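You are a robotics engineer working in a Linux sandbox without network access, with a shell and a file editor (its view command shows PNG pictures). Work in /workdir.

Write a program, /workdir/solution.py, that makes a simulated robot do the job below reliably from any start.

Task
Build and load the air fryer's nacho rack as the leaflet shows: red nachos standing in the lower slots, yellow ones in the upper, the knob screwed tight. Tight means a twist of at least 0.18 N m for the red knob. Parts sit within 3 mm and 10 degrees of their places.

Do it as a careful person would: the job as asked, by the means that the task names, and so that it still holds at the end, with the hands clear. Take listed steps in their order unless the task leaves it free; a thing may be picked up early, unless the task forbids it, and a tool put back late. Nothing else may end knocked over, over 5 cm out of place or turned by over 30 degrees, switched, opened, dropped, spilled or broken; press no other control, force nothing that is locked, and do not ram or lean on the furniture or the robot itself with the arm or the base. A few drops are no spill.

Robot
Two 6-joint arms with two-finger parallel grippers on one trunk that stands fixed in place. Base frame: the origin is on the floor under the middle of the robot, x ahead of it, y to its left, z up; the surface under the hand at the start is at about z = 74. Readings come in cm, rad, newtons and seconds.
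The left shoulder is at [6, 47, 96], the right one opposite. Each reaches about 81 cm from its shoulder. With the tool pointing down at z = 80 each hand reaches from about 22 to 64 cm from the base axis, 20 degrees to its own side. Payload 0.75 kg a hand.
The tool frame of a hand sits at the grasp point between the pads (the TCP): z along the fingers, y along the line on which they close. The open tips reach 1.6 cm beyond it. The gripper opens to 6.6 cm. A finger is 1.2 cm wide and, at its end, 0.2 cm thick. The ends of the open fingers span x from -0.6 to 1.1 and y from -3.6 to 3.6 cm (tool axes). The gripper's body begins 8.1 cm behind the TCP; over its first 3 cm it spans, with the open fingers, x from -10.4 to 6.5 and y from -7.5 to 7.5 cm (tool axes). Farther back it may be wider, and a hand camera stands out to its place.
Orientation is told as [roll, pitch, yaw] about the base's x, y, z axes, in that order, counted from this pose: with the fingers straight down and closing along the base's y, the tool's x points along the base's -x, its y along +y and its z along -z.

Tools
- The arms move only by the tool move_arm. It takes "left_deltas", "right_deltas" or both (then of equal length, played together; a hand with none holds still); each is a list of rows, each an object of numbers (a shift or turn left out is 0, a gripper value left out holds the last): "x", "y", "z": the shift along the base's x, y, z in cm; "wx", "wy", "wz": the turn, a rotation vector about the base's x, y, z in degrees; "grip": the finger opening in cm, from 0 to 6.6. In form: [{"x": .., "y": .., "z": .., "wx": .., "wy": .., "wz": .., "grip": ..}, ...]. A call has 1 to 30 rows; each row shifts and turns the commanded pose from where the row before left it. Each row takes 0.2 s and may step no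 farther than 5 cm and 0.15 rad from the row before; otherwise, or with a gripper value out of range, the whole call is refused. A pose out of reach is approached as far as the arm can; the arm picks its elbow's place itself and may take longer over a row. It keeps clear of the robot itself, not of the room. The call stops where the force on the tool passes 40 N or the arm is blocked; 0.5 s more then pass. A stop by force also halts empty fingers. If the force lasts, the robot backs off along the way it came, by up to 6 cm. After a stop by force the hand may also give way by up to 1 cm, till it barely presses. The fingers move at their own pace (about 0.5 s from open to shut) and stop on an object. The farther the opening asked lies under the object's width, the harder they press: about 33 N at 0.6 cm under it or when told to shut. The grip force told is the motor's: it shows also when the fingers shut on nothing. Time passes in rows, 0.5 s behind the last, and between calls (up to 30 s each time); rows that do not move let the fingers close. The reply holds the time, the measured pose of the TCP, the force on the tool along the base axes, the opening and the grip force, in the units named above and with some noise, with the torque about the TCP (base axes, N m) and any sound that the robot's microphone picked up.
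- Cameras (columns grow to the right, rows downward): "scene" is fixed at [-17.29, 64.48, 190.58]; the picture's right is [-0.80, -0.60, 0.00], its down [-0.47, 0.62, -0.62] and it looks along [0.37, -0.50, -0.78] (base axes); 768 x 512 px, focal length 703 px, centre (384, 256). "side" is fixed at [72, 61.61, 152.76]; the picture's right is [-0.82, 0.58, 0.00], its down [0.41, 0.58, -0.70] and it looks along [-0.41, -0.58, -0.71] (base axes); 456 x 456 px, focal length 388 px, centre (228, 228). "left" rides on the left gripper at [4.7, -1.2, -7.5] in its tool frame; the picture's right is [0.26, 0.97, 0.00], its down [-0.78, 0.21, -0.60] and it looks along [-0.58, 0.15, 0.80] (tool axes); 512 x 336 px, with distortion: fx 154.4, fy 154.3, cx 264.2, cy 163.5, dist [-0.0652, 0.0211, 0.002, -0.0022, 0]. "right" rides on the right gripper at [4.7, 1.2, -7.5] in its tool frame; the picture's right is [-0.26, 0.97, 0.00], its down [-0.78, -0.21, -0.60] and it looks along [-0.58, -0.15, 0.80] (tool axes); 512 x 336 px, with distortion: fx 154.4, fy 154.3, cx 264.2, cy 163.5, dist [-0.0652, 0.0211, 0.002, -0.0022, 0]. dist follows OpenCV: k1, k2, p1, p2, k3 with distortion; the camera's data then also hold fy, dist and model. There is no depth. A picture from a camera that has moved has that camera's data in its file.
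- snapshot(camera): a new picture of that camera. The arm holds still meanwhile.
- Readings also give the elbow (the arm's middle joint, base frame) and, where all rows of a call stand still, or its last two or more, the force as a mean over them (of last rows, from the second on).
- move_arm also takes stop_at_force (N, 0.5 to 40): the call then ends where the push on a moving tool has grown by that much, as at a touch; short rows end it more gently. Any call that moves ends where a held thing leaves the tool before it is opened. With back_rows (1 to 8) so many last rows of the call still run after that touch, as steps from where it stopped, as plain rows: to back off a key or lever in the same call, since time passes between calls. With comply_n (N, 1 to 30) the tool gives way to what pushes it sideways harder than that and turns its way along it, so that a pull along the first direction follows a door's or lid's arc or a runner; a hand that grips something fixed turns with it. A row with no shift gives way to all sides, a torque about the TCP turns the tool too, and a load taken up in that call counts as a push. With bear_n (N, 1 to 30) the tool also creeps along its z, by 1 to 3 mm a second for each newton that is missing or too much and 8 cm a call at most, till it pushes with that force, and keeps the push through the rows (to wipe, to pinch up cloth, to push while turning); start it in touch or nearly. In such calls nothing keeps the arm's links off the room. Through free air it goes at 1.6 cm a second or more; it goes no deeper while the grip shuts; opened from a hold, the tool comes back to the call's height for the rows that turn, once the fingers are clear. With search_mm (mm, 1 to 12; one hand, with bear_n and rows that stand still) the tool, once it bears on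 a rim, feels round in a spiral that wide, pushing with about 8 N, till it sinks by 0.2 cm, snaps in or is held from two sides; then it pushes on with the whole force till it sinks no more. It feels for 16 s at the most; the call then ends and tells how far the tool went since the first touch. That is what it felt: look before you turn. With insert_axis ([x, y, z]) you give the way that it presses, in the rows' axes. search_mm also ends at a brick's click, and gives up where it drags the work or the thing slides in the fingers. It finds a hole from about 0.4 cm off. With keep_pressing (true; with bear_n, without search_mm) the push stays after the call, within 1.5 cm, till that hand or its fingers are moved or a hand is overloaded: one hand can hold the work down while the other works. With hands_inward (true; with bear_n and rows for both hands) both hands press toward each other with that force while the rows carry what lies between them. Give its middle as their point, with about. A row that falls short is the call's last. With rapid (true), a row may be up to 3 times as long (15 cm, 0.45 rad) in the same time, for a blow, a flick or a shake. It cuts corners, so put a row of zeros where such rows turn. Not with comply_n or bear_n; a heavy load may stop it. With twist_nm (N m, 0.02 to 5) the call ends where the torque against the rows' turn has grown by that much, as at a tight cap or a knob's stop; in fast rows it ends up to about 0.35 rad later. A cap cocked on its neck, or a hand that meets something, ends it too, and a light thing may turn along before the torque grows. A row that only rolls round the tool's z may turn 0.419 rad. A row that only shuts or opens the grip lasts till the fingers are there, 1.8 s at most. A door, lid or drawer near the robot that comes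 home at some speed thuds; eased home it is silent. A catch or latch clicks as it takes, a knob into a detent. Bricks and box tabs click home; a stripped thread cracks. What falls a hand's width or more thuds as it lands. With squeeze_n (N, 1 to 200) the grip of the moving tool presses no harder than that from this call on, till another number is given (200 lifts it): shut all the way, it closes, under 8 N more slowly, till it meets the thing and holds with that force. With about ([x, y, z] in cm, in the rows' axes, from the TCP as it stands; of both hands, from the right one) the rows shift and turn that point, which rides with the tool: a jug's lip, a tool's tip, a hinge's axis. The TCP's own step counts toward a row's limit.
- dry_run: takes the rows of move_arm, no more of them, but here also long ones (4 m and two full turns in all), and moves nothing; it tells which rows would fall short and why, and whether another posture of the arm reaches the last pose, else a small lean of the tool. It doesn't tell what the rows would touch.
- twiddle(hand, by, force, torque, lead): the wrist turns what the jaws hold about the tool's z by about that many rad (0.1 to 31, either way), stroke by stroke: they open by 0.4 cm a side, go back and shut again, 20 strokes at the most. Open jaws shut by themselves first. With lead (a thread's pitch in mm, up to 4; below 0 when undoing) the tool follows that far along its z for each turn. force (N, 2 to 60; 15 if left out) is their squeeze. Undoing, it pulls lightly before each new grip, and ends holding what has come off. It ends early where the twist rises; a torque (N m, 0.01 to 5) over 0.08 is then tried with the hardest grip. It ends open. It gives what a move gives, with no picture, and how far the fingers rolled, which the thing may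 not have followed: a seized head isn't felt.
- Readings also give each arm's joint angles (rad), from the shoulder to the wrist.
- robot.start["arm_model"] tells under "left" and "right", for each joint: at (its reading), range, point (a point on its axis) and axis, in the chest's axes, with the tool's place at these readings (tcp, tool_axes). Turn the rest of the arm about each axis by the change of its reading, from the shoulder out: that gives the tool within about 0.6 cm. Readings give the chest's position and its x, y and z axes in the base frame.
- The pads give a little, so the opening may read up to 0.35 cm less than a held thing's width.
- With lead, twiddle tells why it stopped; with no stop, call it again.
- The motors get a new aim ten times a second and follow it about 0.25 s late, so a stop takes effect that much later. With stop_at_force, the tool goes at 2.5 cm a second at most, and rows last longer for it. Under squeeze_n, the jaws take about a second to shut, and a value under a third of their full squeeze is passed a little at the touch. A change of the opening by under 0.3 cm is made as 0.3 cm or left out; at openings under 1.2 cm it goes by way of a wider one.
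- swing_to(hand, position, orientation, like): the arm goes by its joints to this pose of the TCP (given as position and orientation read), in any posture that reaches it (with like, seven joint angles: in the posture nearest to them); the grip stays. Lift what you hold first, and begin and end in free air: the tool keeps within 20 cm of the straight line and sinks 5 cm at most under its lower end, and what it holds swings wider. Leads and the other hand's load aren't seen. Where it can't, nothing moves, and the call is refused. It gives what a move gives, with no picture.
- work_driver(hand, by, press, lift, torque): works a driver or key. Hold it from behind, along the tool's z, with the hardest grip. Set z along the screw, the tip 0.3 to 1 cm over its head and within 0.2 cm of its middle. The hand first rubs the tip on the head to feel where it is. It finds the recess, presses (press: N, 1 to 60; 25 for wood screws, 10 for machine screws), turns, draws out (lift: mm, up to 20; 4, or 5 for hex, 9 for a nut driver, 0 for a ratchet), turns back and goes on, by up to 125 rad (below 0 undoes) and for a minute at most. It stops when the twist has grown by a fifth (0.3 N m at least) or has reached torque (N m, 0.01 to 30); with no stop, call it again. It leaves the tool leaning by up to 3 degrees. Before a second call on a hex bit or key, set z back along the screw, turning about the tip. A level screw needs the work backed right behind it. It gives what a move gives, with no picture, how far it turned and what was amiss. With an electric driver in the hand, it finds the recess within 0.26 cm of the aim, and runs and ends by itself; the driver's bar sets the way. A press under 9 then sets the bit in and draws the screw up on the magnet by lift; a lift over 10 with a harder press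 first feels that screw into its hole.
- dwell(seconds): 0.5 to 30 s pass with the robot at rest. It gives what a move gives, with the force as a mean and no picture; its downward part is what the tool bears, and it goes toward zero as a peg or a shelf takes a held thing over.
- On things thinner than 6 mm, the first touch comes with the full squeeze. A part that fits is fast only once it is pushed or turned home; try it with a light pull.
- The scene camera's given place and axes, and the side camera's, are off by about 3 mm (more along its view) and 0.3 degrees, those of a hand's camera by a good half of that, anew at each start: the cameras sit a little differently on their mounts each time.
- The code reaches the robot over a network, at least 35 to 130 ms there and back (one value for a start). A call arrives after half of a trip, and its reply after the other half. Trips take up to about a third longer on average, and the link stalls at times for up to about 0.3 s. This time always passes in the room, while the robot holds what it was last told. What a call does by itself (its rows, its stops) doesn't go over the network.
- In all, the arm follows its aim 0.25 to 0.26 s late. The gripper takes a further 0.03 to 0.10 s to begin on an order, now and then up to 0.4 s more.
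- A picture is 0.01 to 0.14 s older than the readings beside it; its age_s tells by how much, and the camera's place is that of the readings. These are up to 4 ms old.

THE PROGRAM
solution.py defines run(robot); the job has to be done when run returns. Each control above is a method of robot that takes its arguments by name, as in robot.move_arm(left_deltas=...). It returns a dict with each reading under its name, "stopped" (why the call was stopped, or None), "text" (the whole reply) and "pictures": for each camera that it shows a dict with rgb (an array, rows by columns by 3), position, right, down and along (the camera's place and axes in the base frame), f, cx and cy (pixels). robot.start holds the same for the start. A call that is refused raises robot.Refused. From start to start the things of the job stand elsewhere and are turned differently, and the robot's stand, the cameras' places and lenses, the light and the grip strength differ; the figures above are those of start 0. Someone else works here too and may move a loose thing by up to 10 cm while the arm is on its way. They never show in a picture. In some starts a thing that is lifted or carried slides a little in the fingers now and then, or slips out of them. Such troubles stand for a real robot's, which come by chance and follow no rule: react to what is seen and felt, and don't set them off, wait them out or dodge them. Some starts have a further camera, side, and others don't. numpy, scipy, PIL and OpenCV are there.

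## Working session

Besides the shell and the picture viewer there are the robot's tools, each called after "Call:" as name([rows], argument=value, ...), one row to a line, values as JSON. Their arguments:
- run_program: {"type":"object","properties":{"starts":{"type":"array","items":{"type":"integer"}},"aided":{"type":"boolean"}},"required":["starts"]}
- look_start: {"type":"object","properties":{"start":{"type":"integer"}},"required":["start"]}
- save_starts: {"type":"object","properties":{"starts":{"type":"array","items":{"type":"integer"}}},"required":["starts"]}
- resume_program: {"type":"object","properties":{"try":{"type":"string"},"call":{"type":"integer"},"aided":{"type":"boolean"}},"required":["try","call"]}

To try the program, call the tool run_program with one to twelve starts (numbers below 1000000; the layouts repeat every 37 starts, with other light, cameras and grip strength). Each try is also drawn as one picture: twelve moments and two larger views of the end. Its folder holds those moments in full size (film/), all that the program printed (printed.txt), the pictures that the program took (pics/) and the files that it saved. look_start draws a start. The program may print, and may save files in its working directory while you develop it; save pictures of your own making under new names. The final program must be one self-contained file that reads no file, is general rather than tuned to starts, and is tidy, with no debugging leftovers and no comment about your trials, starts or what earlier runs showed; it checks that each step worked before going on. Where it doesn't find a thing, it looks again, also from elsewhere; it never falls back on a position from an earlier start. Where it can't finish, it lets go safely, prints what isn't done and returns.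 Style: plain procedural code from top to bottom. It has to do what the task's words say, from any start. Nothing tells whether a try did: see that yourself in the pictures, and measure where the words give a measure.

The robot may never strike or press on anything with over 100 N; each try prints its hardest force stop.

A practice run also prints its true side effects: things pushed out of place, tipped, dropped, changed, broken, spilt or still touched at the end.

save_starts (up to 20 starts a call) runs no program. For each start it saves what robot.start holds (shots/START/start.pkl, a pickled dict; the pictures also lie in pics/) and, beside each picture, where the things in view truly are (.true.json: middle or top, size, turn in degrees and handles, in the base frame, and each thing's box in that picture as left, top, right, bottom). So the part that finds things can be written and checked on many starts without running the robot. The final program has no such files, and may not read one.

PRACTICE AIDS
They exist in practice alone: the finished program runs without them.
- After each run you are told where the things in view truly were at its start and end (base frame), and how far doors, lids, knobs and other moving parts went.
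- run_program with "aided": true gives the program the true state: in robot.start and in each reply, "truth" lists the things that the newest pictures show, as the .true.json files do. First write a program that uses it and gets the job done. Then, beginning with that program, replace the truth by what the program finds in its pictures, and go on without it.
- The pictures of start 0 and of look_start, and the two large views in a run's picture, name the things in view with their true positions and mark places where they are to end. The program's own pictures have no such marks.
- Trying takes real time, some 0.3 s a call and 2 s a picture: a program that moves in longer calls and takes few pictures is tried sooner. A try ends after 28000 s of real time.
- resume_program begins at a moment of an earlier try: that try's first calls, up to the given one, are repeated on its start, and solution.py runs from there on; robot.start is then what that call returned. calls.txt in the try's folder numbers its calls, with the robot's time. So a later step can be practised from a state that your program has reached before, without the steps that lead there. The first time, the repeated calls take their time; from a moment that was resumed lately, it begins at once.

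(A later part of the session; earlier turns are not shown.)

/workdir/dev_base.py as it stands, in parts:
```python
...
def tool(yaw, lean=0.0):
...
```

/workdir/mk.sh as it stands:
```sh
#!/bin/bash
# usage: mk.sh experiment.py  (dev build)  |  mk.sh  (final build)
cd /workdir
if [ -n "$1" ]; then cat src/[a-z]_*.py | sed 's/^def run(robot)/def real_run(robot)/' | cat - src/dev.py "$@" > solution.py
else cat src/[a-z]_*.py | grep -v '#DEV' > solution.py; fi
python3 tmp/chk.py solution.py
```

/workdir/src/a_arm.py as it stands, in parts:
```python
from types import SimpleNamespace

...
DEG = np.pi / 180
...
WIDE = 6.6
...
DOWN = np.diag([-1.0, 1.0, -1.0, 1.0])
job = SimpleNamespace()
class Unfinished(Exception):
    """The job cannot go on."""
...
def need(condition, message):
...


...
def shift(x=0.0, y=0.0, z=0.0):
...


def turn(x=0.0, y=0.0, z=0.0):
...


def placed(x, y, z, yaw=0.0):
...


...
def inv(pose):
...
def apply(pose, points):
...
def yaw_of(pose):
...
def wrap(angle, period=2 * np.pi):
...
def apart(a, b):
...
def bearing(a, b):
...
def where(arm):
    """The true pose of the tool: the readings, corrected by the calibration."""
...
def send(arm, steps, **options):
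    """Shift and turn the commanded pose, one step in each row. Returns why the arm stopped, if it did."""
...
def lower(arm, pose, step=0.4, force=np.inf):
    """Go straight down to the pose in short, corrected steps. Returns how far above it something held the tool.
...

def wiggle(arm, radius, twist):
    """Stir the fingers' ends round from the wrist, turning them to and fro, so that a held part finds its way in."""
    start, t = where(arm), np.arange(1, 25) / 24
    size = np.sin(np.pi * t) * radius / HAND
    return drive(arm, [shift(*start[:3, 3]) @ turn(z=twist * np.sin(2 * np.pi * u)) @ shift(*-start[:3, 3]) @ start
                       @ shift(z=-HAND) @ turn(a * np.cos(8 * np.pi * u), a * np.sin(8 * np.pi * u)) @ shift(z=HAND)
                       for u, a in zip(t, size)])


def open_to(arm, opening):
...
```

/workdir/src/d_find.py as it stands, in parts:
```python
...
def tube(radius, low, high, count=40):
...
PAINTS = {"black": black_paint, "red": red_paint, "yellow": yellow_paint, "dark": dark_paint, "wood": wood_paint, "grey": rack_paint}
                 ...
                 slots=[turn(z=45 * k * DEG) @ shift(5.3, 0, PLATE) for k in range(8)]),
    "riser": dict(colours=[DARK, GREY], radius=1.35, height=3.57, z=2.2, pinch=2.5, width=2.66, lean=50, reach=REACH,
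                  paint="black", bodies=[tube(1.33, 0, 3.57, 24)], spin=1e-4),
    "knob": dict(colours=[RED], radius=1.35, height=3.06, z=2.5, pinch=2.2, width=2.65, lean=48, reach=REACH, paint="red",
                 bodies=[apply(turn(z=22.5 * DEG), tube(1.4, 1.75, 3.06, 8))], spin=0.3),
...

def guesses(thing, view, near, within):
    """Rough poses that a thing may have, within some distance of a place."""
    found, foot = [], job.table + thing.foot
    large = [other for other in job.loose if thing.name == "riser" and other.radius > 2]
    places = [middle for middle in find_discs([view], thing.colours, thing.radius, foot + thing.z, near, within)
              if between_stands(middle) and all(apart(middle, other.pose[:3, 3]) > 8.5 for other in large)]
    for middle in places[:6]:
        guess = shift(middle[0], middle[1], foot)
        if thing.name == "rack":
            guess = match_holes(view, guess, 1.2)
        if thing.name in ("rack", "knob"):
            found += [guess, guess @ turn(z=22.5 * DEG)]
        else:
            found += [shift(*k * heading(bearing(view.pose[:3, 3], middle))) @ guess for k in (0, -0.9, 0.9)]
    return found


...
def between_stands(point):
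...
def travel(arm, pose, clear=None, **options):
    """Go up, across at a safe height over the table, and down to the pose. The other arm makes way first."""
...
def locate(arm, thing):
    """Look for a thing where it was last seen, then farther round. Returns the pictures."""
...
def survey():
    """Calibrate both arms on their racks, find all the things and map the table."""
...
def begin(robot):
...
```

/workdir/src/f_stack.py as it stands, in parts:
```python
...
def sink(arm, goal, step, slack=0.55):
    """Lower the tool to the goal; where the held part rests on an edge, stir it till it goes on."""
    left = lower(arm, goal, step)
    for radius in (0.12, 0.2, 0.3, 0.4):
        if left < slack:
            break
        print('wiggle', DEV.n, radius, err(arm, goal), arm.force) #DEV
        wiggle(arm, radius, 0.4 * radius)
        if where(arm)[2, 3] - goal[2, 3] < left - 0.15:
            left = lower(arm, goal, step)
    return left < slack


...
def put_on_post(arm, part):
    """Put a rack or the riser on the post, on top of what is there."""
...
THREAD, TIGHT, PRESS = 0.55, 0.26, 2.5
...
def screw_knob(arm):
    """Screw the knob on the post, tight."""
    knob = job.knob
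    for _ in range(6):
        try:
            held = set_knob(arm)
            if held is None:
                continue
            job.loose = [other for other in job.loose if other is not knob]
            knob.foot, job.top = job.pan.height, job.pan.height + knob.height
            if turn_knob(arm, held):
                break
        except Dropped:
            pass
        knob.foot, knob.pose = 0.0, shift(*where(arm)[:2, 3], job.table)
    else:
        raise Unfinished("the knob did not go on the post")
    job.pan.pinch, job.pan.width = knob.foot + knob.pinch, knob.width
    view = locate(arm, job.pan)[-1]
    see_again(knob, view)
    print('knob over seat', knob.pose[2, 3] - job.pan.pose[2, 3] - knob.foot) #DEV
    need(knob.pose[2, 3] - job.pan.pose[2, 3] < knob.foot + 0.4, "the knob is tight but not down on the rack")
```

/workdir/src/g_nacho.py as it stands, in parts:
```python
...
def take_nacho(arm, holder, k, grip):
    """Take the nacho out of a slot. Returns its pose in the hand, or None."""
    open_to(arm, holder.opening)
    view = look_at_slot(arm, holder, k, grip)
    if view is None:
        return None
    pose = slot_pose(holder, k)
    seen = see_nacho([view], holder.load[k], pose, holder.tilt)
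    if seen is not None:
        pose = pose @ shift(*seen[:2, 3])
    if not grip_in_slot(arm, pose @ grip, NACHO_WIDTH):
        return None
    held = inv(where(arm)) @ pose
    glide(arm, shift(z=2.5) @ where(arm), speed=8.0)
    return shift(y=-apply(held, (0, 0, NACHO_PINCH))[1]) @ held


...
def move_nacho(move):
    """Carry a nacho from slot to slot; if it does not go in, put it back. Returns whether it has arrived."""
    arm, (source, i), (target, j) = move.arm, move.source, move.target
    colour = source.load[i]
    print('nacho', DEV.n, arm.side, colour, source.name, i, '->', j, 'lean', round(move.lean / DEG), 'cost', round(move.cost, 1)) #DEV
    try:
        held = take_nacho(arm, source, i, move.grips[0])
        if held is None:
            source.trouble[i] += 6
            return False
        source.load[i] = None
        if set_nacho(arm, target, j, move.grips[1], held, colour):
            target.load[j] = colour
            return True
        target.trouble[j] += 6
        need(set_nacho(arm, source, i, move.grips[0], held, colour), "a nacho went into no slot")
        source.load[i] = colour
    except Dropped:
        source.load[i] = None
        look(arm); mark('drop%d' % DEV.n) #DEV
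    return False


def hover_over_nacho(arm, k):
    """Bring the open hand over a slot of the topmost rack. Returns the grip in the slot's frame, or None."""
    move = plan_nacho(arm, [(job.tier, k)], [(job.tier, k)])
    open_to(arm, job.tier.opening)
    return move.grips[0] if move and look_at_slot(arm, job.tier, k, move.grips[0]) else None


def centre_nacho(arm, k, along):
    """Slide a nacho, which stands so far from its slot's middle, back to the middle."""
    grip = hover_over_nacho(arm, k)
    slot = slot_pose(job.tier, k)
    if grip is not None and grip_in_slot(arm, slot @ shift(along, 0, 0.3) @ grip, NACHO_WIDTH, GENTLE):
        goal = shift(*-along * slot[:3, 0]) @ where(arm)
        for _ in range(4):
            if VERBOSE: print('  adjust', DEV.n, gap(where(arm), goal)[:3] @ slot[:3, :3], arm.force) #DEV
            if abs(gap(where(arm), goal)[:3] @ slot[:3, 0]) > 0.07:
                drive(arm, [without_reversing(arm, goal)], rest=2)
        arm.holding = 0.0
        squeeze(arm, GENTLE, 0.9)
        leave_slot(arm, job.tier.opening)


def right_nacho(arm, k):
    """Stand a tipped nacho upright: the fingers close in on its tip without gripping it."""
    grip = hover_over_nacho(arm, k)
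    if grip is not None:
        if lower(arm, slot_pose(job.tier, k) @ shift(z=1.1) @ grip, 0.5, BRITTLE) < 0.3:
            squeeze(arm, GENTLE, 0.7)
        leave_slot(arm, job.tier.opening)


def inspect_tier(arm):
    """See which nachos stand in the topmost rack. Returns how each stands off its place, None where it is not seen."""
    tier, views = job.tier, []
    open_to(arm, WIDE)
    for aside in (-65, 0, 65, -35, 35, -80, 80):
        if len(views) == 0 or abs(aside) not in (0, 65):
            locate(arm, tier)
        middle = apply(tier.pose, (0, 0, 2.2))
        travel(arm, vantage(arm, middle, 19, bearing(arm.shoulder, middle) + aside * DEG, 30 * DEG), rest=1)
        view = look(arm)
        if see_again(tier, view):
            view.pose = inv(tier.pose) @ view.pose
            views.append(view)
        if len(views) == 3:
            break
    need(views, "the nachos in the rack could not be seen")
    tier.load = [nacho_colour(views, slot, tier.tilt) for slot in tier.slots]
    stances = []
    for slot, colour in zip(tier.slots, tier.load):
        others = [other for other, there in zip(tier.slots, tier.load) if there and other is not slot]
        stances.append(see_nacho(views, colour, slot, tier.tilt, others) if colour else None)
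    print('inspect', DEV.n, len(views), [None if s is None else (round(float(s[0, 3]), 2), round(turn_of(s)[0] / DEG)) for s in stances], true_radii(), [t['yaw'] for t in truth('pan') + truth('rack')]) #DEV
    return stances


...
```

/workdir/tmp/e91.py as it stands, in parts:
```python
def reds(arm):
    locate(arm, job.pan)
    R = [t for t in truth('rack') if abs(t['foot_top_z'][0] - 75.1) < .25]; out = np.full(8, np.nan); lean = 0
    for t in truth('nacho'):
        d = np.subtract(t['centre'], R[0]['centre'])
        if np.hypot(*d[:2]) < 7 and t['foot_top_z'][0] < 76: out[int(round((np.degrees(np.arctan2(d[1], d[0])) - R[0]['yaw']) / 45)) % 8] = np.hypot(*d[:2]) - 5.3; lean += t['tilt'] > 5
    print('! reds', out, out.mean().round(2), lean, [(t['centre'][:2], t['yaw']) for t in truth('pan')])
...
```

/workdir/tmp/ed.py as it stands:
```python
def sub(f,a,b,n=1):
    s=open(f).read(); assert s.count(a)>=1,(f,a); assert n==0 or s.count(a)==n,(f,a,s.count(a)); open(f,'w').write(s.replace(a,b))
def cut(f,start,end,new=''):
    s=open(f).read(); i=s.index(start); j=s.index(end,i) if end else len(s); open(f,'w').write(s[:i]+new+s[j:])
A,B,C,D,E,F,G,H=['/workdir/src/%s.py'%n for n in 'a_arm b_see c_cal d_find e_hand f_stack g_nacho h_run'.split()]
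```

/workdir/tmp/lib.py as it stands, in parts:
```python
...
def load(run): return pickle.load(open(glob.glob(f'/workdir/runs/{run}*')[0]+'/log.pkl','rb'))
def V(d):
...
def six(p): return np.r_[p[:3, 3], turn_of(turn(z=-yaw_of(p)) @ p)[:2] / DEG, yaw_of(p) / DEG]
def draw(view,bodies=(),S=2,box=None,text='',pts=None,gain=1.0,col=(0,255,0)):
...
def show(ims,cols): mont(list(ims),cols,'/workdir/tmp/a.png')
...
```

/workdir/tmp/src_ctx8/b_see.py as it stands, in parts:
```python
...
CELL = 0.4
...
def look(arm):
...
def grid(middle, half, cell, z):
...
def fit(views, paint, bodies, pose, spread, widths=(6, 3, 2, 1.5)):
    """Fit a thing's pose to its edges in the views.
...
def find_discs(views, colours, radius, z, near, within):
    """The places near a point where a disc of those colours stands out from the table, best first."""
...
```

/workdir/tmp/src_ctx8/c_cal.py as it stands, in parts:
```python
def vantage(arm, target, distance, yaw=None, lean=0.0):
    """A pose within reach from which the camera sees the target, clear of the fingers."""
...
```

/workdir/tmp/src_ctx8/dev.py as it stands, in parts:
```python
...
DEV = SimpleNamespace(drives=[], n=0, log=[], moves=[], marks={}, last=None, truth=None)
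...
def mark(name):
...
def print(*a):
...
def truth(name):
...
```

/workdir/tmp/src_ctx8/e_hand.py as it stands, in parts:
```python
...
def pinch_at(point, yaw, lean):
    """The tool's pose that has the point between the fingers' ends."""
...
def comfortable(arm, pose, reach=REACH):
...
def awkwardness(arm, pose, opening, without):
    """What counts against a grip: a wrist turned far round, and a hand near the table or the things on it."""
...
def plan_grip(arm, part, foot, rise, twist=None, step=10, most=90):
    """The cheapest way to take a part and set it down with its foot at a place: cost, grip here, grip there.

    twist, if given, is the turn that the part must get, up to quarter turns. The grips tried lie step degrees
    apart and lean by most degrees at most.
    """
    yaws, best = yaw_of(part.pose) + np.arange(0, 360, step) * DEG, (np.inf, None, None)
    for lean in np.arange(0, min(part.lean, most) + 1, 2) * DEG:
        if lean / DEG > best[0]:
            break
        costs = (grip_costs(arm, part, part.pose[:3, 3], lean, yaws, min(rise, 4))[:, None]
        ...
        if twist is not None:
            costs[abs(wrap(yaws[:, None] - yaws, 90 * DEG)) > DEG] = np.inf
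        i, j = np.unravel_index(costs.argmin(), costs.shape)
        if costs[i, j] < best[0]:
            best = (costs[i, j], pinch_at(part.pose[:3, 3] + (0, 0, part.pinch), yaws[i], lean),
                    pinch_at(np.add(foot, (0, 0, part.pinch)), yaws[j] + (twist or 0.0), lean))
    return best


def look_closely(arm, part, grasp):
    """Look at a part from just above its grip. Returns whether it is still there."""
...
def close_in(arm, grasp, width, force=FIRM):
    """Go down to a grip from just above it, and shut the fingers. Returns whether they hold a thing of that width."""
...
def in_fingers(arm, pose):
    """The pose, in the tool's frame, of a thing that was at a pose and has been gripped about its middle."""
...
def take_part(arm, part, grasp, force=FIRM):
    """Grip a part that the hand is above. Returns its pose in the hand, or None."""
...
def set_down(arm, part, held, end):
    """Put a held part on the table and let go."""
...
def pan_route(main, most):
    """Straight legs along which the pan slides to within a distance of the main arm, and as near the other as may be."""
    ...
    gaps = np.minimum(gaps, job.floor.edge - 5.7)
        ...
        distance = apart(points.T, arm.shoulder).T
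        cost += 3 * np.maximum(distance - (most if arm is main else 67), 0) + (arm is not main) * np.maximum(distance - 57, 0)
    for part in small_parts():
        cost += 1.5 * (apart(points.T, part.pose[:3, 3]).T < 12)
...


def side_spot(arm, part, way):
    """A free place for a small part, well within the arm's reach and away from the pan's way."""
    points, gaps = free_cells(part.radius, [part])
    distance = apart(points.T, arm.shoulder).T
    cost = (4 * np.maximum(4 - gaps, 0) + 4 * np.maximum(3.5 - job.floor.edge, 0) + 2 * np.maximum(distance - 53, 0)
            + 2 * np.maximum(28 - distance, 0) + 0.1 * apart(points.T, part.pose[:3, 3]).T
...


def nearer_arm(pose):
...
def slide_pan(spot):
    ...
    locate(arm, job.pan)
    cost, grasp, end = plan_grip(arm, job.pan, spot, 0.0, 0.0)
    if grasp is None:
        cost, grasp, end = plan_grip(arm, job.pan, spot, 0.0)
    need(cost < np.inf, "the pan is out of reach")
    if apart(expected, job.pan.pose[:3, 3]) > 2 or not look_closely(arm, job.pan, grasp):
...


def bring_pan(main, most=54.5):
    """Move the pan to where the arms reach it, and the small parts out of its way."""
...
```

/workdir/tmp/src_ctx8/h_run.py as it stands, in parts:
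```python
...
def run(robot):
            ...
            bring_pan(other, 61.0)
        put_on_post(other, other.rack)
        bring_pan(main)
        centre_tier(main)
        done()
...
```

View /workdir/tmp/a.png

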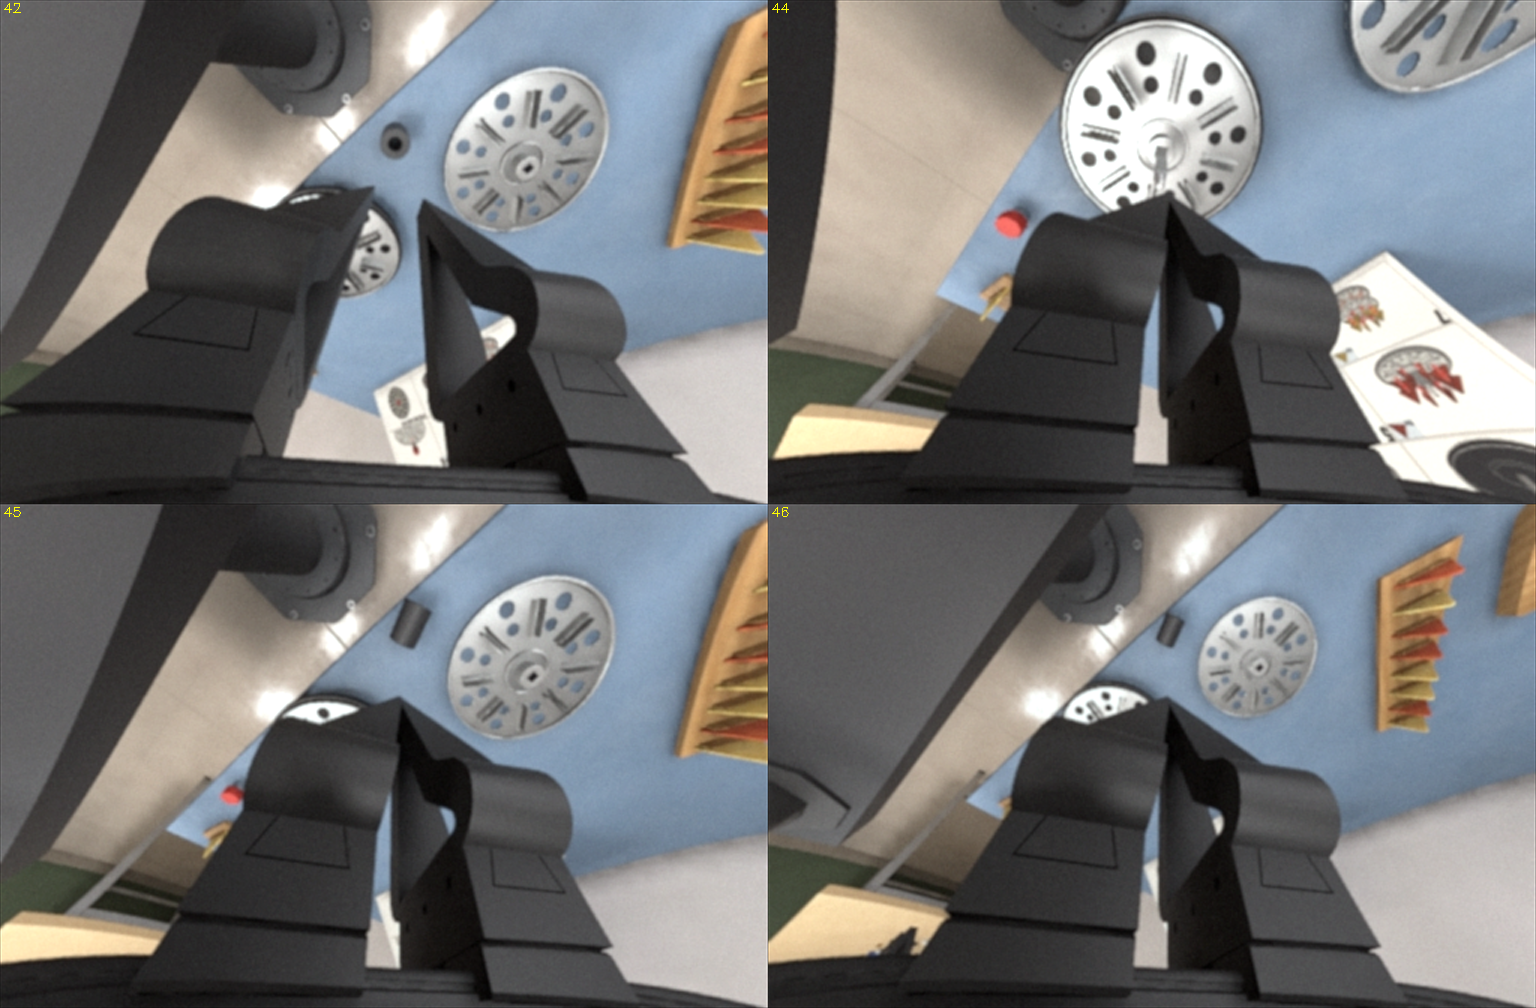

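```bash
cd /workdir && cp -r src tmp/src_ctx9
cat > tmp/p1.py <<'E'
import sys; sys.path.insert(0,'/workdir/tmp')
from ed import *
sub(E,'''        cost += 3 * np.maximum(distance - (most if arm is main else 67), 0) + (arm is not main) * np.maximum(distance - 57, 0)
''','''        for limit, weight in ((most, 3), (most + 1, 6)) if arm is main else ((57, 1), (67, 3)):
            cost += weight * np.maximum(distance - limit, 0)
''')
sub(E,'''    twist, if given, is the turn that the part must get, up to quarter turns. The grips tried lie step degrees
    apart and lean by most degrees at most.
''','''    twist, if given, is the turn that the part must get, up to quarter turns. The grips tried lie step degrees
    apart and lean by most degrees at most. The pan is best slid unturned, and its square post held by the flats.
''')
sub(E,'''            costs[abs(wrap(yaws[:, None] - yaws, 90 * DEG)) > DEG] = np.inf
''','''            costs[abs(wrap(yaws[:, None] - yaws, 90 * DEG)) > DEG] = np.inf
        if part is job.pan:
            costs += 30 * abs(wrap(yaws[:, None] - yaws)) + 25 * (part.width < 1) * np.sin(2 * (yaws - yaws[0])) ** 2
''')
sub(E,'''    cost, grasp, end = plan_grip(arm, job.pan, spot, 0.0, 0.0)
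    if grasp is None:
        cost, grasp, end = plan_grip(arm, job.pan, spot, 0.0)
''','''    cost, grasp, end = plan_grip(arm, job.pan, spot, 0.0)
''')
sub(F,'''            left = lower(arm, goal, step)
    return left < slack
''','''            left = lower(arm, goal, step)
    ease(arm)
    return left < slack
''')
sub(A,'''def wiggle(arm''','''def ease(arm):
    """Take back the part of the command that only presses on what lies under the tool."""
    for _ in range(3):
        if arm.force[2] > 8:
            send(arm, [np.r_[0, 0, (arm.force[2] - 5) / 10, 0, 0, 0]])


def wiggle(arm''')
sub(F,'''    locate(arm, job.pan)
    foot = job.pan.pose[:3, 3] + (0, 0, seat + THREAD)
''','''    locate(arm, job.pan)
    bring_pan(arm)
    foot = job.pan.pose[:3, 3] + (0, 0, seat + THREAD)
''')
sub(G,'''    locate(arm, tier)
    for _ in range(12):
        if tier.square''','''    locate(arm, tier)
    bring_pan(arm)
    for _ in range(12):
        if tier.square''')
sub(H,'''        put_on_post(other, other.rack)
        bring_pan(main)
''','''        put_on_post(other, other.rack)
''')
sub(G,'''    if seen is not None:
        pose = pose @ shift(*seen[:2, 3])
    if not grip''','''    if seen is not None:
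        pose = pose @ shift(*seen[:2, 3])
    elif not holder.trouble[k]:
        return None
    if not grip''')
sub(D,'z=2.2, pinch=2.5, width=2.66','z=2.2, pinch=1.8, width=2.66')
sub(D,'z=2.5, pinch=2.2, width=2.65','z=2.5, pinch=1.8, width=2.65')
E
python3 tmp/p1.py; cat tmp/res.py; cat tmp/e91.py; cat tmp/full.py; ls tmp/*.py | tr '\n' ' '
```

```text
import sys,pickle,glob
m=pickle.load(open(glob.glob(f'/workdir/runs/{sys.argv[1]}*')[0]+'/marks.pkl','rb')); n,b=m[sys.argv[2]]
open('/workdir/tmp/blob.py','w').write(f'N0={n}\nBLOB={b!r}\n'); print(n,len(b),{k:v[0] for k,v in m.items()})
def reds(arm):
    locate(arm, job.pan)
    R = [t for t in truth('rack') if abs(t['foot_top_z'][0] - 75.1) < .25]; out = np.full(8, np.nan); lean = 0
    for t in truth('nacho'):
        d = np.subtract(t['centre'], R[0]['centre'])
        if np.hypot(*d[:2]) < 7 and t['foot_top_z'][0] < 76: out[int(round((np.degrees(np.arctan2(d[1], d[0])) - R[0]['yaw']) / 45)) % 8] = np.hypot(*d[:2]) - 5.3; lean += t['tilt'] > 5
    print('! reds', out, out.mean().round(2), lean, [(t['centre'][:2], t['yaw']) for t in truth('pan')])
def experiment(robot):
    restore(robot, N0, BLOB); take(robot.start)
    arm = [a for a in job.arms if a.side == job.main.side][0]
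    reds(arm)
    screw_knob(arm)
    reds(arm)
    print('!', [l.split('[(')[-1][1:11] for l in OUT if l.startswith('stroke')])
def experiment(robot):
    global VERBOSE
    VERBOSE = True
    try: real_run(robot)
    except Exception:
        import traceback; print('! CRASH', DEV.n); print(traceback.format_exc())
tmp/an1.py tmp/an10.py tmp/an2.py tmp/an3.py tmp/an4.py tmp/an5.py tmp/an6.py tmp/an7.py tmp/an8.py tmp/an9.py tmp/blob.py tmp/cam.py tmp/chk.py tmp/e1.py tmp/e2.py tmp/e3.py tmp/e4.py tmp/e40.py tmp/e5.py tmp/e6.py tmp/e7.py tmp/e8.py tmp/e90.py tmp/e91.py tmp/e92.py tmp/ed.py tmp/fr.py tmp/fr2.py tmp/full.py tmp/kin.py tmp/kin_part.py tmp/lay.py tmp/lib.py tmp/mj.py tmp/mont.py tmp/mv.py tmp/p1.py tmp/plt.py tmp/q1.py tmp/res.py tmp/rk.py tmp/t1.py tmp/t10.py tmp/t11.py tmp/t12.py tmp/t13.py tmp/t14.py tmp/t15.py tmp/t16.py tmp/t17.py tmp/t2.py tmp/t3.py tmp/t4.py tmp/t5.py tmp/t6.py tmp/t7.py tmp/t8.py tmp/t9.py tmp/ts.py tmp/u1.py tmp/u2.py tmp/u3.py tmp/u4.py tmp/u5.py tmp/u6.py tmp/v1.py tmp/v2.py tmp/v3.py tmp/v4.py tmp/v5.py tmp/v6.py 
```

```bash
cd /workdir && cat > tmp/t18.py <<'E'
import sys; sys.path.insert(0,'/workdir/tmp')
from lib import *
import zlib,base64
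def rest(run,name):
    n,blob=pickle.load(open(glob.glob(f'/workdir/runs/{run}*')[0]+'/marks.pkl','rb'))[name]
    state, f = pickle.loads(zlib.decompress(base64.b64decode(blob))); vars(job).update(pickle.loads(state))
    half = (f.n - 1) / 2 * CELL; job.floor = SimpleNamespace(points=grid(f.points + half, half, CELL, job.table), edge=f.edge / 4, room=f.room / 4)
if __name__=='__main__':
  for d in sorted(glob.glob('/workdir/runs/045*')+glob.glob('/workdir/runs/039*')+glob.glob('/workdir/runs/036*')):
    run=d.split('/')[-1]
    try: rest(run,'survey')
    except Exception as e: print(run,'no'); continue
    job.pan.reach=56.3
    main=nearer_arm(job.knob.pose); r=pan_route(main,54.5)
    job.loose=[p for p in job.loose if p.radius>2]
    if len(r)>1:
        o=[plan_grip(a,job.pan,r[1],0.0) for a in job.arms]; c,g,e=min(o,key=lambda x:x[0])
        print(run,np.array(r)[:,:2].round(1).tolist(),[round(apart(a.shoulder,r[-1]),1) for a in job.arms],round(c,1),six(g@DOWN)[3:],six(e@DOWN)[3:])
E
python3 tmp/t18.py
```

```text
036_start0 [[46.6, -2.1], [33.1, 0.3]] [np.float64(54.0), np.float64(54.5)] 20.5 [  0. -18.  90.] [  0. -18.  90.]
036_start10 [[51.3, 2.9], [34.2, 0.4]] [np.float64(54.4), np.float64(55.2)] 30.9 [ -0. -26. -80.] [ -0. -26. -80.]
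036_start11 [[47.7, -2.5], [33.6, -2.8]] [np.float64(56.9), np.float64(52.1)] 22.6 [ -0. -20.  90.] [ -0. -20.  90.]
036_start12 [[52.2, -8.2], [37.0, -6.0]] [np.float64(61.4), np.float64(51.4)] 21.3 [ -0. -18.   0.] [ -0. -18.   0.]
036_start16 [[62.2, 7.5], [44.9, 7.7]] [np.float64(55.3), np.float64(67.1)] 47.1 [  0. -42. -10.] [  0. -42. -10.]
036_start2 [[47.2, -8.0], [34.2, -2.4]] [np.float64(56.9), np.float64(52.8)] 6.8 [ 0. -4. 90.] [ 0. -4. 90.]
036_start3 no
036_start4 [[42.1, 12.5], [25.0, 10.1], [25.0, 9.3]] [np.float64(42.2), np.float64(59.4)] 2.6 [  0.   0. -90.] [  0.   0. -90.]
036_start5 [[47.1, 2.2], [33.9, 2.6]] [np.float64(52.4), np.float64(56.9)] 22.6 [ -0. -20. -90.] [ -0. -20. -90.]
036_start7 [[51.9, 1.7], [35.5, 0.1], [35.9, -1.1]] [np.float64(56.6), np.float64(54.8)] 36.9 [ -0. -32. -80.] [ -0. -32. -80.]
036_start8 [[46.9, -3.5], [34.6, -2.3]] [np.float64(57.0), np.float64(53.0)] 18.7 [  0. -16.  90.] [  0. -16.  90.]
036_start9 [[51.9, 2.5], [36.8, 2.1]] [np.float64(54.4), np.float64(57.9)] 33.7 [  0. -28. -10.] [  0. -28. -10.]
039_start0 [[46.7, -2.1], [33.1, 0.3]] [np.float64(54.0), np.float64(54.5)] 20.8 [ -0. -16.  80.] [ -0. -16.  80.]
039_start10 [[51.3, 2.6], [36.0, -1.6]] [np.float64(57.1), np.float64(54.4)] 32.9 [ -0. -28. -80.] [ -0. -28. -80.]
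039_start13 [[56.6, 6.4], [41.4, 5.6]] [np.float64(54.4), np.float64(63.4)] 35.3 [ -0. -30. -10.] [ -0. -30. -10.]
039_start14 [[57.3, -2.4], [39.7, 1.8], [39.7, 2.6]] [np.float64(55.8), np.float64(60.0)] 48.5 [  0. -38.  20.] [ -0. -38.  10.]
039_start16 [[62.3, 7.6], [45.0, 7.9]] [np.float64(55.3), np.float64(67.3)] 49.0 [ -0. -44. -10.] [ -0. -44. -10.]
039_start3 [[43.7, 0.8], [36.9, -2.2]] [np.float64(58.1), np.float64(54.4)] 16.5 [ -0. -14. -90.] [ -0. -14. -90.]
045_start11 [[47.8, -2.4], [33.6, -2.8]] [np.float64(57.0), np.float64(52.1)] 22.9 [ -0. -18.  80.] [ -0. -18.  80.]
045_start14 [[57.2, -2.6], [40.0, 1.9]] [np.float64(56.5), np.float64(59.6)] 47.6 [ -0. -42.  10.] [ -0. -42.  10.]
045_start16 [[61.2, 8.5], [44.2, 7.8]] [np.float64(54.7), np.float64(66.8)] 43.1 [ -0. -38. -10.] [ -0. -38. -10.]
045_start6 [[56.7, 2.6], [41.0, 5.3]] [np.float64(54.5), np.float64(62.9)] 46.3 [ -0. -36. -20.] [ -0. -36. -10.]
```

```bash
cd /workdir && cat > tmp/p2.py <<'E'
import sys; sys.path.insert(0,'/workdir/tmp')
from ed import *
sub(D,'''def guesses(thing, view, near, within):
    """Rough poses that a thing may have, within some distance of a place."""
    found, foot = [], job.table + thing.foot
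    large = [other for other in job.loose if thing.name == "riser" and other.radius > 2]
    places = [middle for middle in find_discs([view], thing.colours, thing.radius, foot + thing.z, near, within)
              if between_stands(middle) and all(apart(middle, other.pose[:3, 3]) > 8.5 for other in large)]
    for middle in places[:6]:
        guess = shift(middle[0], middle[1], foot)
''','''def likely_places(thing, view, near, within):
    """Where a patch of the thing's size and colour lies, within some distance of a place."""
    large = [other for other in job.loose if thing.name == "riser" and other.radius > 2]
    return [middle for middle in find_discs([view], thing.colours, thing.radius, job.table + thing.foot + thing.z, near, within)
            if between_stands(middle) and all(apart(middle, other.pose[:3, 3]) > 8.5 for other in large)]


def guesses(thing, view, near, within):
    """Rough poses that a thing may have, within some distance of a place."""
    found = []
    for middle in likely_places(thing, view, near, within)[:6]:
        guess = shift(middle[0], middle[1], job.table + thing.foot)
''')
sub(E,'''            except Dropped:
                part.pose = shift(*where(arm)[:2, 3], job.table)
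    raise Unfinished("the %s could not be moved" % part.name)
''','''            except Dropped:
                recover(arm, part)
    raise Unfinished("the %s could not be moved" % part.name)


# ---------------------------------------------------------------- fallen parts

def whole(part):
    """The bodies of a small part, with the knob's shank that hides under its head while it stands."""
    return part.bodies + [tube(1.0, 0, 1.75, 16)] * (part is job.knob)


def on_table(part, pose):
    """The shift up or down that brings a small part's lowest point onto the table."""
    return shift(z=job.table - apply(pose, np.concatenate(whole(part)))[:, 2].min())


def see_posture(arm, part, middle):
    """Look at a spot from two sides. Returns the pose of the part that stands or lies there, or None."""
    views, fits = [], []
    for aside in (-50, 50):
        travel(arm, vantage(arm, middle - (0, 0, 1), 17, bearing(arm.shoulder, middle) + aside * DEG, 25 * DEG), rest=1)
        views.append(look(arm))
    for tilt in (0, 90, 180) if part is job.knob else (0, 90):
        for yaw in np.arange(0, 360 if tilt == 90 else 45, 22.5):
            pose = placed(*middle, yaw * DEG) @ turn(y=tilt * DEG) @ shift(z=-part.height / 2)
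            spread = abs(pose[:3, :3].T) @ np.array([(1, 0.08), (1, 0.08), (0.1, 0.3)])
            fits.append(fit(views, PAINTS[part.paint], whole(part), on_table(part, pose) @ pose, spread.T.ravel(),
                            (10, 6, 3, 2, 1.5)))
    pose, share, _ = max(fits, key=lambda found: found[2])
    print('posture', DEV.n, [(round(np.arccos(f[0][2, 2]) / DEG), f[2]) for f in fits], round(share, 2), apply(pose, (0, 0, part.height / 2)), [(t['centre'], t['tilt']) for t in truth(part.name)]) #DEV
    return pose if share > 0.35 else None


def find_fallen(arm, part):
    """Look for a small part round its last place, in whichever posture it may rest."""
    last = part.pose[:3, 3]
    for distance, within in ((22, 12), (36, 25)):
        travel(arm, vantage(arm, last, distance), rest=1)
        for middle in likely_places(part, look(arm), last, within)[:3]:
            pose = see_posture(arm, part, middle)
            if pose is not None:
                return pose
    raise Unfinished("the %s fell and was not found" % part.name)


def plan_tumble(arm, part, spot):
    """The best way to take a fallen part and set it down at a spot, turned toward upright: cost, grip here, grip there."""
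    belly, best = apply(part.pose, (0, 0, part.height - 0.9)), (np.inf, None, None)
    for yaw, lean in product(yaw_of(part.pose) + np.arange(0, 360, 45) * DEG, np.arange(-45, 51, 5) * DEG):
        grasp = pinch_at(belly, yaw, lean)
        if abs(grasp[:3, 1] @ part.pose[:3, 2]) > 0.3 or not comfortable(arm, grasp):
            continue
        for side, over in product((-90, 90), (-90, -75, 0, 75, 90)):
            end = pinch_at(spot, bearing(arm.shoulder, spot) + side * DEG, lean + over * DEG)
            rest = end @ inv(grasp) @ part.pose
            end = on_table(part, rest) @ end
            cost = sum(awkwardness(arm, pose, part.width + 2, [part]) + 5 * (1 + pose[2, 2]) for pose in (grasp, end))
            cost += 0.5 * np.arccos(np.clip(rest[2, 2], -1, 1)) / DEG
            if cost < best[0] and comfortable(arm, end):
                best = cost, grasp, end
    return best


def recover(arm, part):
    """Find a part that has slipped from the hand; stand a small one up again if it has fallen over."""
    part.pose = shift(*where(arm)[:2, 3], job.table)
    open_to(arm, part.width + 2)
    if part.radius > 2:
        return
    for _ in range(7):
        part.pose = find_fallen(arm, part)
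        if part.pose[2, 2] > 0.9:
            part.pose = placed(*part.pose[:2, 3], job.table, yaw_of(part.pose))
            return
        if nearer_arm(part.pose) is not arm:
            arm = nearer_arm(part.pose)
            continue
        cost, grasp, end = plan_tumble(arm, part, side_spot(arm, part, [job.pan.pose[:3, 3]], 12))
        need(cost < np.inf, "the %s fell out of reach" % part.name)
        print('tumble', DEV.n, round(cost, 1), six(grasp @ DOWN), six(end @ DOWN)) #DEV
        open_to(arm, part.width + 2)
        travel(arm, grasp @ shift(z=-3.2), rest=1)
        if close_in(arm, grasp, part.width):
            try:
                set_down(arm, part, in_fingers(arm, part.pose), end)
            except Dropped:
                part.pose = shift(*where(arm)[:2, 3], job.table)
    raise Unfinished("the %s could not be stood up again" % part.name)
''')
sub(E,'''def side_spot(arm, part, way):
    """A free place for a small part, well within the arm's reach and away from the pan's way."""''','''def side_spot(arm, part, way, room=4):
    """A place for a small part with some room round it, well within the arm's reach and away from the pan's way."""''')
sub(E,'cost = (4 * np.maximum(4 - gaps, 0) +','cost = (4 * np.maximum(room - gaps, 0) +')
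sub(F,'''        except Dropped:
            part.pose = shift(*where(arm)[:2, 3], job.table)
    else:''','''        except Dropped:
            recover(arm, part)
    else:''')
sub(F,'''        knob.foot, knob.pose = 0.0, shift(*where(arm)[:2, 3], job.table)
''','''        knob.foot = 0.0
        recover(arm, knob)
''')
sub(A,'from types import','from itertools import product\nfrom types import')
E
python3 tmp/p2.py
cat > tmp/e93.py <<'E'
def topple(arm, part, lean, height):
    locate(arm, part)
    cost, grasp, end = plan_grip(arm, part, part.pose[:3, 3], 5.0)
    look_closely(arm, part, grasp); held = take_part(arm, part, grasp)
    p = part.pose[:3, 3]
    spot = side_spot(arm, part, [job.pan.pose[:3, 3]], 6)
    travel(arm, pinch_at(spot + (0, 0, height), bearing(arm.shoulder, spot) + 70 * DEG, lean * DEG), rest=2)
    open_to(arm, WIDE); job.robot.dwell(seconds=1)
def experiment(robot):
    global VERBOSE
    VERBOSE = True
    begin(robot); survey(); job.main = nearer_arm(job.knob.pose); mark('survey')
    for part, lean, height in ((job.riser, 58, 5), (job.knob, 58, 5), (job.riser, 50, 9), (job.knob, 65, 10), (job.knob, 40, 14)):
        arm = nearer_arm(part.pose)
        try:
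            topple(arm, part, lean, height); n = DEV.n
            recover(arm, part)
            print('! recovered', part.name, DEV.n - n, six(part.pose))
        except Unfinished as e: print('!', part.name, e)
E
./mk.sh tmp/e93.py
```

```text
(no output)
```

Call:
run_program(starts=[3,13])

```text
start 3: the program ran to its end; ended at 288 s after 149 calls; force stops 0; side effects: none; picture: runs/046_start3/film.png
truly, at the start (base frame, cm): black drip pan middle [44.0, 0.7, 79.1], turned -90.0 degrees; round slotted rack middle [59.2, 21.0, 75.0], turned 100.0 degrees; round slotted rack middle [50.8, -19.1, 75.0], turned 85.0 degrees; black riser middle [30.7, -4.2, 75.8], turned -123.0 degrees; red chilli nacho middle [43.9, 36.4, 77.5], turned -91.0 degrees; red chilli nacho middle [50.1, 36.3, 77.5], turned -91.0 degrees; red chilli nacho middle [53.2, 36.2, 77.5], turned -91.0 degrees; red chilli nacho middle [62.5, 36.1, 77.5], turned -91.0 degrees; red chilli nacho middle [42.6, -34.0, 77.5], turned -92.0 degrees; red chilli nacho middle [51.9, -34.3, 77.5], turned -92.0 degrees; red chilli nacho middle [55.0, -34.4, 77.5], turned -92.0 degrees; red chilli nacho middle [61.1, -34.6, 77.5], turned -92.0 degrees; yellow corn nacho middle [47.0, 36.3, 77.5], turned -91.0 degrees; yellow corn nacho middle [56.3, 36.2, 77.5], turned -91.0 degrees; yellow corn nacho middle [59.4, 36.2, 77.5], turned -91.0 degrees; yellow corn nacho middle [65.6, 36.1, 77.5], turned -91.0 degrees
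truly, at the end (base frame, cm): black drip pan middle [44.0, 0.7, 79.1], turned -90.0 degrees; round slotted rack middle [59.2, 21.0, 75.0], turned 100.0 degrees; round slotted rack middle [50.8, -19.1, 75.0], turned 85.0 degrees; black riser middle [29.6, -32.0, 75.4], turned 4.0 degrees; red chilli nacho middle [43.9, 36.4, 77.5], turned -91.0 degrees; red chilli nacho middle [50.1, 36.3, 77.5], turned -91.0 degrees; red chilli nacho middle [62.5, 36.1, 77.5], turned -91.0 degrees; red chilli nacho middle [42.6, -34.0, 77.5], turned -92.0 degrees; red chilli nacho middle [51.9, -34.3, 77.5], turned -92.0 degrees; red chilli nacho middle [55.0, -34.4, 77.5], turned -92.0 degrees; red chilli nacho middle [61.2, -34.6, 77.5], turned -92.0 degrees; yellow corn nacho middle [47.0, 36.3, 77.5], turned -91.0 degrees; yellow corn nacho middle [56.3, 36.2, 77.5], turned -91.0 degrees; yellow corn nacho middle [59.4, 36.2, 77.5], turned -91.0 degrees; yellow corn nacho middle [65.6, 36.1, 77.5], turned -91.0 degrees; yellow corn nacho middle [39.5, -33.9, 77.5], turned -92.0 degrees
! riser the riser fell and was not found
! knob the knob fell and was not found
! riser the riser was not found
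! knob the knob was not found
! knob the knob was not found

start 13: the program ran to its end; ended at 419 s after 204 calls; force stops 0; side effects: nr riser on the floor; picture: runs/046_start13/film.png
truly, at the start (base frame, cm): black drip pan middle [57.0, 7.0, 79.1], turned -90.0 degrees; round slotted rack middle [47.9, 27.4, 75.0], turned -82.0 degrees; round slotted rack middle [54.9, -14.7, 75.0], turned 85.0 degrees; black riser middle [63.8, 21.3, 75.8], turned -77.0 degrees; red chilli nacho middle [41.2, 46.2, 77.5], turned -86.0 degrees; red chilli nacho middle [47.4, 46.6, 77.5], turned -86.0 degrees; red chilli nacho middle [50.5, 46.8, 77.5], turned -86.0 degrees; red chilli nacho middle [59.8, 47.4, 77.5], turned -86.0 degrees; red chilli nacho middle [45.1, -29.6, 77.5], turned -98.0 degrees; red chilli nacho middle [54.3, -30.9, 77.5], turned -98.0 degrees; red chilli nacho middle [57.3, -31.4, 77.5], turned -98.0 degrees; red chilli nacho middle [63.5, -32.2, 77.5], turned -98.0 degrees; yellow corn nacho middle [44.3, 46.4, 77.5], turned -86.0 degrees; yellow corn nacho middle [53.6, 47.0, 77.5], turned -86.0 degrees; yellow corn nacho middle [56.7, 47.2, 77.5], turned -86.0 degrees; yellow corn nacho middle [62.9, 47.6, 77.5], turned -86.0 degrees
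truly, at the end (base frame, cm): black drip pan middle [57.0, 7.0, 79.1], turned -90.0 degrees; round slotted rack middle [47.9, 27.4, 75.0], turned -82.0 degrees; round slotted rack middle [50.2, -17.0, 75.0], turned 85.0 degrees; black riser middle [81.3, 60.0, 1.8], turned 118.0 degrees; red chilli nacho middle [41.2, 46.2, 77.5], turned -86.0 degrees; red chilli nacho middle [47.4, 46.6, 77.5], turned -86.0 degrees; red chilli nacho middle [50.5, 46.8, 77.5], turned -86.0 degrees; red chilli nacho middle [59.8, 47.4, 77.5], turned -86.0 degrees; red chilli nacho middle [45.1, -29.6, 77.5], turned -98.0 degrees; red chilli nacho middle [54.3, -30.9, 77.5], turned -98.0 degrees; red chilli nacho middle [57.3, -31.4, 77.5], turned -98.0 degrees; red chilli nacho middle [63.5, -32.2, 77.5], turned -98.0 degrees; yellow corn nacho middle [44.3, 46.4, 77.5], turned -86.0 degrees; yellow corn nacho middle [53.6, 47.0, 77.5], turned -86.0 degrees; yellow corn nacho middle [56.7, 47.2, 77.5], turned -86.0 degrees; yellow corn nacho middle [62.9, 47.6, 77.5], turned -86.0 degrees
! riser the riser fell and was not found
! knob the knob fell and was not found
! riser the riser was not found
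! knob the knob was not found
! knob the knob fell and was not found
```

```bash
cd /workdir && for s in 3 13; do grep -E "^(posture|tumble|!|MISS|STOP|POST)" runs/046_start$s/out.txt | cut -c1-330; done; python3 - <<'E'
import sys; sys.path.insert(0,'tmp')
from lib import *
ims=[]
for r in ('046_start3','046_start13'):
  L=load(r)
  for i,d in enumerate(L):
    if 'fallen' in d['tag']:
        T=d['truth']
        print(r,i,d['n'],d['tag'],[(t['centre'],t['tilt']) for t in T if 'riser' in t['name'] or 'knob' in t['name']])
        ims.append(draw(V(d),S=0.75,text='%s %d'%(r[-2:],i)))
show(ims[:24],4)
E
```

```text
posture 71 [(5, 14), (6, 14), (87, 13), (90, 6), (87, 4), (81, 17), (89, 15), (86, 14), (90, 3), (89, 3), (93, 11), (89, 5), (91, 7), (88, 13), (89, 12), (87, 8), (91, 5), (92, 6)] 0.17 [ 26.61 -26.9   75.67] []
posture 75 [(2, 13), (2, 12), (89, 16), (91, 5), (89, 5), (89, 15), (89, 14), (90, 16), (90, 4), (92, 15), (92, 16), (88, 9), (89, 5), (85, 17), (86, 17), (90, 16), (89, 4), (87, 9)] 0.17 [ 26.77 -22.88  75.52] []
posture 79 [(3, 16), (2, 12), (91, 10), (90, 5), (90, 5), (90, 12), (88, 13), (89, 11), (90, 3), (91, 8), (88, 11), (90, 2), (88, 6), (90, 12), (89, 13), (90, 12), (90, 3), (90, 9)] 0.17 [ 26.97 -16.23  75.8 ] []
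posture 85 [(5, 14), (5, 13), (88, 13), (87, 5), (91, 5), (86, 15), (88, 14), (87, 11), (90, 6), (94, 13), (94, 15), (92, 6), (92, 4), (84, 22), (85, 21), (85, 20), (90, 6), (90, 6)] 0.23 [ 26.66 -25.52  75.59] []
posture 89 [(3, 13), (2, 11), (89, 12), (91, 5), (91, 6), (86, 23), (87, 19), (88, 8), (90, 4), (93, 7), (91, 12), (92, 6), (89, 5), (86, 21), (87, 19), (88, 14), (90, 4), (89, 11)] 0.23 [ 26.75 -22.72  75.52] []
posture 93 [(1, 12), (1, 14), (90, 12), (92, 6), (90, 3), (90, 5), (90, 15), (92, 5), (91, 5), (91, 6), (90, 12), (90, 10), (83, 8), (90, 5), (89, 15), (90, 6), (90, 6), (89, 5)] 0.15 [ 26.86 -18.27  75.36] []
! riser the riser fell and was not found
posture 113 [(2, 25), (4, 24), (89, 19), (89, 18), (91, 16), (86, 18), (89, 15), (88, 13), (84, 17), (86, 18), (89, 14), (88, 12), (92, 17), (91, 18), (90, 15), (90, 25), (87, 37), (87, 41), (180, 15), (176, 13)] 0.32 [ 36.84 -19.98  75.41] []
posture 119 [(3, 27), (3, 24), (89, 19), (89, 15), (91, 21), (88, 14), (89, 15), (89, 16), (84, 17), (87, 15), (89, 14), (88, 15), (88, 20), (91, 18), (87, 20), (90, 24), (88, 37), (88, 34), (178, 14), (175, 9)] 0.29 [ 36.88 -19.97  75.41] []
! knob the knob fell and was not found
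! riser the riser was not found
! knob the knob was not found
! knob the knob was not found
posture 79 [(7, 11), (7, 12), (88, 12), (91, 8), (90, 5), (91, 17), (90, 19), (90, 14), (89, 6), (90, 9), (94, 14), (92, 9), (90, 6), (89, 17), (90, 16), (90, 15), (93, 9), (89, 3)] 0.19 [31.77 22.61 75.34] []
posture 83 [(4, 14), (4, 14), (91, 13), (87, 12), (88, 5), (90, 15), (90, 15), (89, 16), (88, 7), (90, 11), (91, 13), (94, 13), (92, 5), (91, 16), (90, 14), (89, 14), (93, 5), (94, 9)] 0.17 [31.88 17.96 75.36] []
posture 87 [(5, 14), (3, 13), (91, 12), (92, 16), (86, 17), (89, 18), (91, 15), (87, 14), (93, 12), (90, 12), (91, 9), (90, 12), (88, 13), (86, 18), (91, 17), (91, 17), (89, 13), (93, 17)] 0.18 [48.16  9.27 75.39] []
posture 93 [(0, 9), (3, 14), (88, 16), (90, 11), (92, 13), (92, 21), (91, 20), (92, 13), (90, 10), (90, 8), (90, 13), (94, 13), (89, 11), (90, 19), (90, 19), (91, 11), (92, 12), (90, 11)] 0.22 [31.62 31.79 75.26] []
posture 97 [(2, 9), (3, 11), (91, 9), (88, 5), (88, 8), (94, 20), (92, 18), (90, 13), (93, 10), (95, 9), (90, 8), (91, 6), (87, 6), (89, 8), (92, 14), (89, 9), (92, 8), (87, 6)] 0.2 [31.7  28.21 75.19] []
posture 101 [(1, 11), (1, 7), (90, 11), (87, 15), (87, 16), (88, 13), (90, 9), (86, 12), (90, 10), (87, 9), (90, 19), (91, 13), (92, 14), (92, 11), (90, 10), (89, 7), (90, 9), (88, 9)] 0.41 [49.27 -9.39 75.34] []
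posture 108 [(1, 13), (0, 10), (90, 14), (92, 11), (91, 10), (90, 17), (91, 11), (92, 10), (92, 11), (91, 13), (89, 15), (89, 11), (89, 6), (90, 16), (90, 9), (88, 9), (90, 11), (92, 13)] 0.19 [53.93 -0.75 75.35] []
posture 114 [(6, 14), (7, 18), (90, 24), (89, 5), (91, 10), (90, 20), (90, 19), (91, 20), (93, 12), (89, 10), (89, 23), (92, 6), (89, 9), (91, 20), (90, 18), (90, 20), (89, 10), (91, 8)] 0.25 [31.47 -3.85 75.33] []
posture 118 [(6, 13), (8, 15), (92, 22), (90, 8), (91, 7), (89, 17), (90, 16), (89, 18), (93, 11), (88, 22), (88, 22), (86, 25), (88, 7), (92, 18), (91, 18), (91, 18), (89, 10), (92, 22)] 0.26 [31.61 -0.99 75.48] []
posture 122 [(2, 9), (5, 9), (90, 12), (91, 12), (92, 3), (88, 6), (90, 13), (91, 5), (92, 7), (93, 15), (90, 12), (88, 14), (89, 6), (92, 7), (90, 14), (90, 5), (91, 7), (89, 13)] 0.15 [32.48  5.42 75.23] []
! riser the riser fell and was not found
posture 145 [(3, 16), (1, 21), (91, 24), (93, 13), (88, 16), (94, 22), (90, 17), (89, 12), (91, 14), (86, 35), (89, 39), (86, 37), (85, 25), (86, 30), (94, 18), (91, 18), (92, 20), (91, 20), (178, 30), (174, 26)] 0.32 [35.7  -3.39 75.32] []
posture 151 [(1, 16), (2, 7), (94, 21), (92, 13), (90, 9), (88, 14), (89, 18), (87, 15), (89, 12), (85, 40), (90, 38), (86, 30), (87, 26), (86, 26), (92, 18), (94, 16), (91, 22), (89, 20), (178, 22), (171, 26)] 0.33 [35.4  -3.8  75.42] []
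! knob the knob fell and was not found
! riser the riser was not found
! knob the knob was not found
MISSED 186 2.65 1.55 [ 0.2 -0.7 -3.2 -0.1  0.4  0.1]
posture 198 [(2, 13), (3, 14), (92, 20), (90, 15), (91, 15), (92, 17), (90, 12), (87, 18), (86, 14), (91, 11), (88, 41), (87, 39), (89, 30), (86, 24), (90, 19), (92, 26), (93, 23), (91, 18), (175, 26), (170, 26)] 0.34 [36.29 -3.62 75.3 ] []
posture 204 [(2, 20), (6, 29), (92, 31), (88, 19), (88, 13), (92, 14), (90, 20), (89, 23), (87, 19), (89, 17), (89, 15), (88, 35), (88, 25), (85, 17), (92, 21), (93, 27), (92, 25), (90, 27), (177, 23), (171, 28)] 0.28 [36.07 -3.47 75.32] []
! knob the knob fell and was not foundTraceback (most recent call last):
  File "<stdin>", line 9, in <module>
TypeError: 'NoneType' object is not iterable
```

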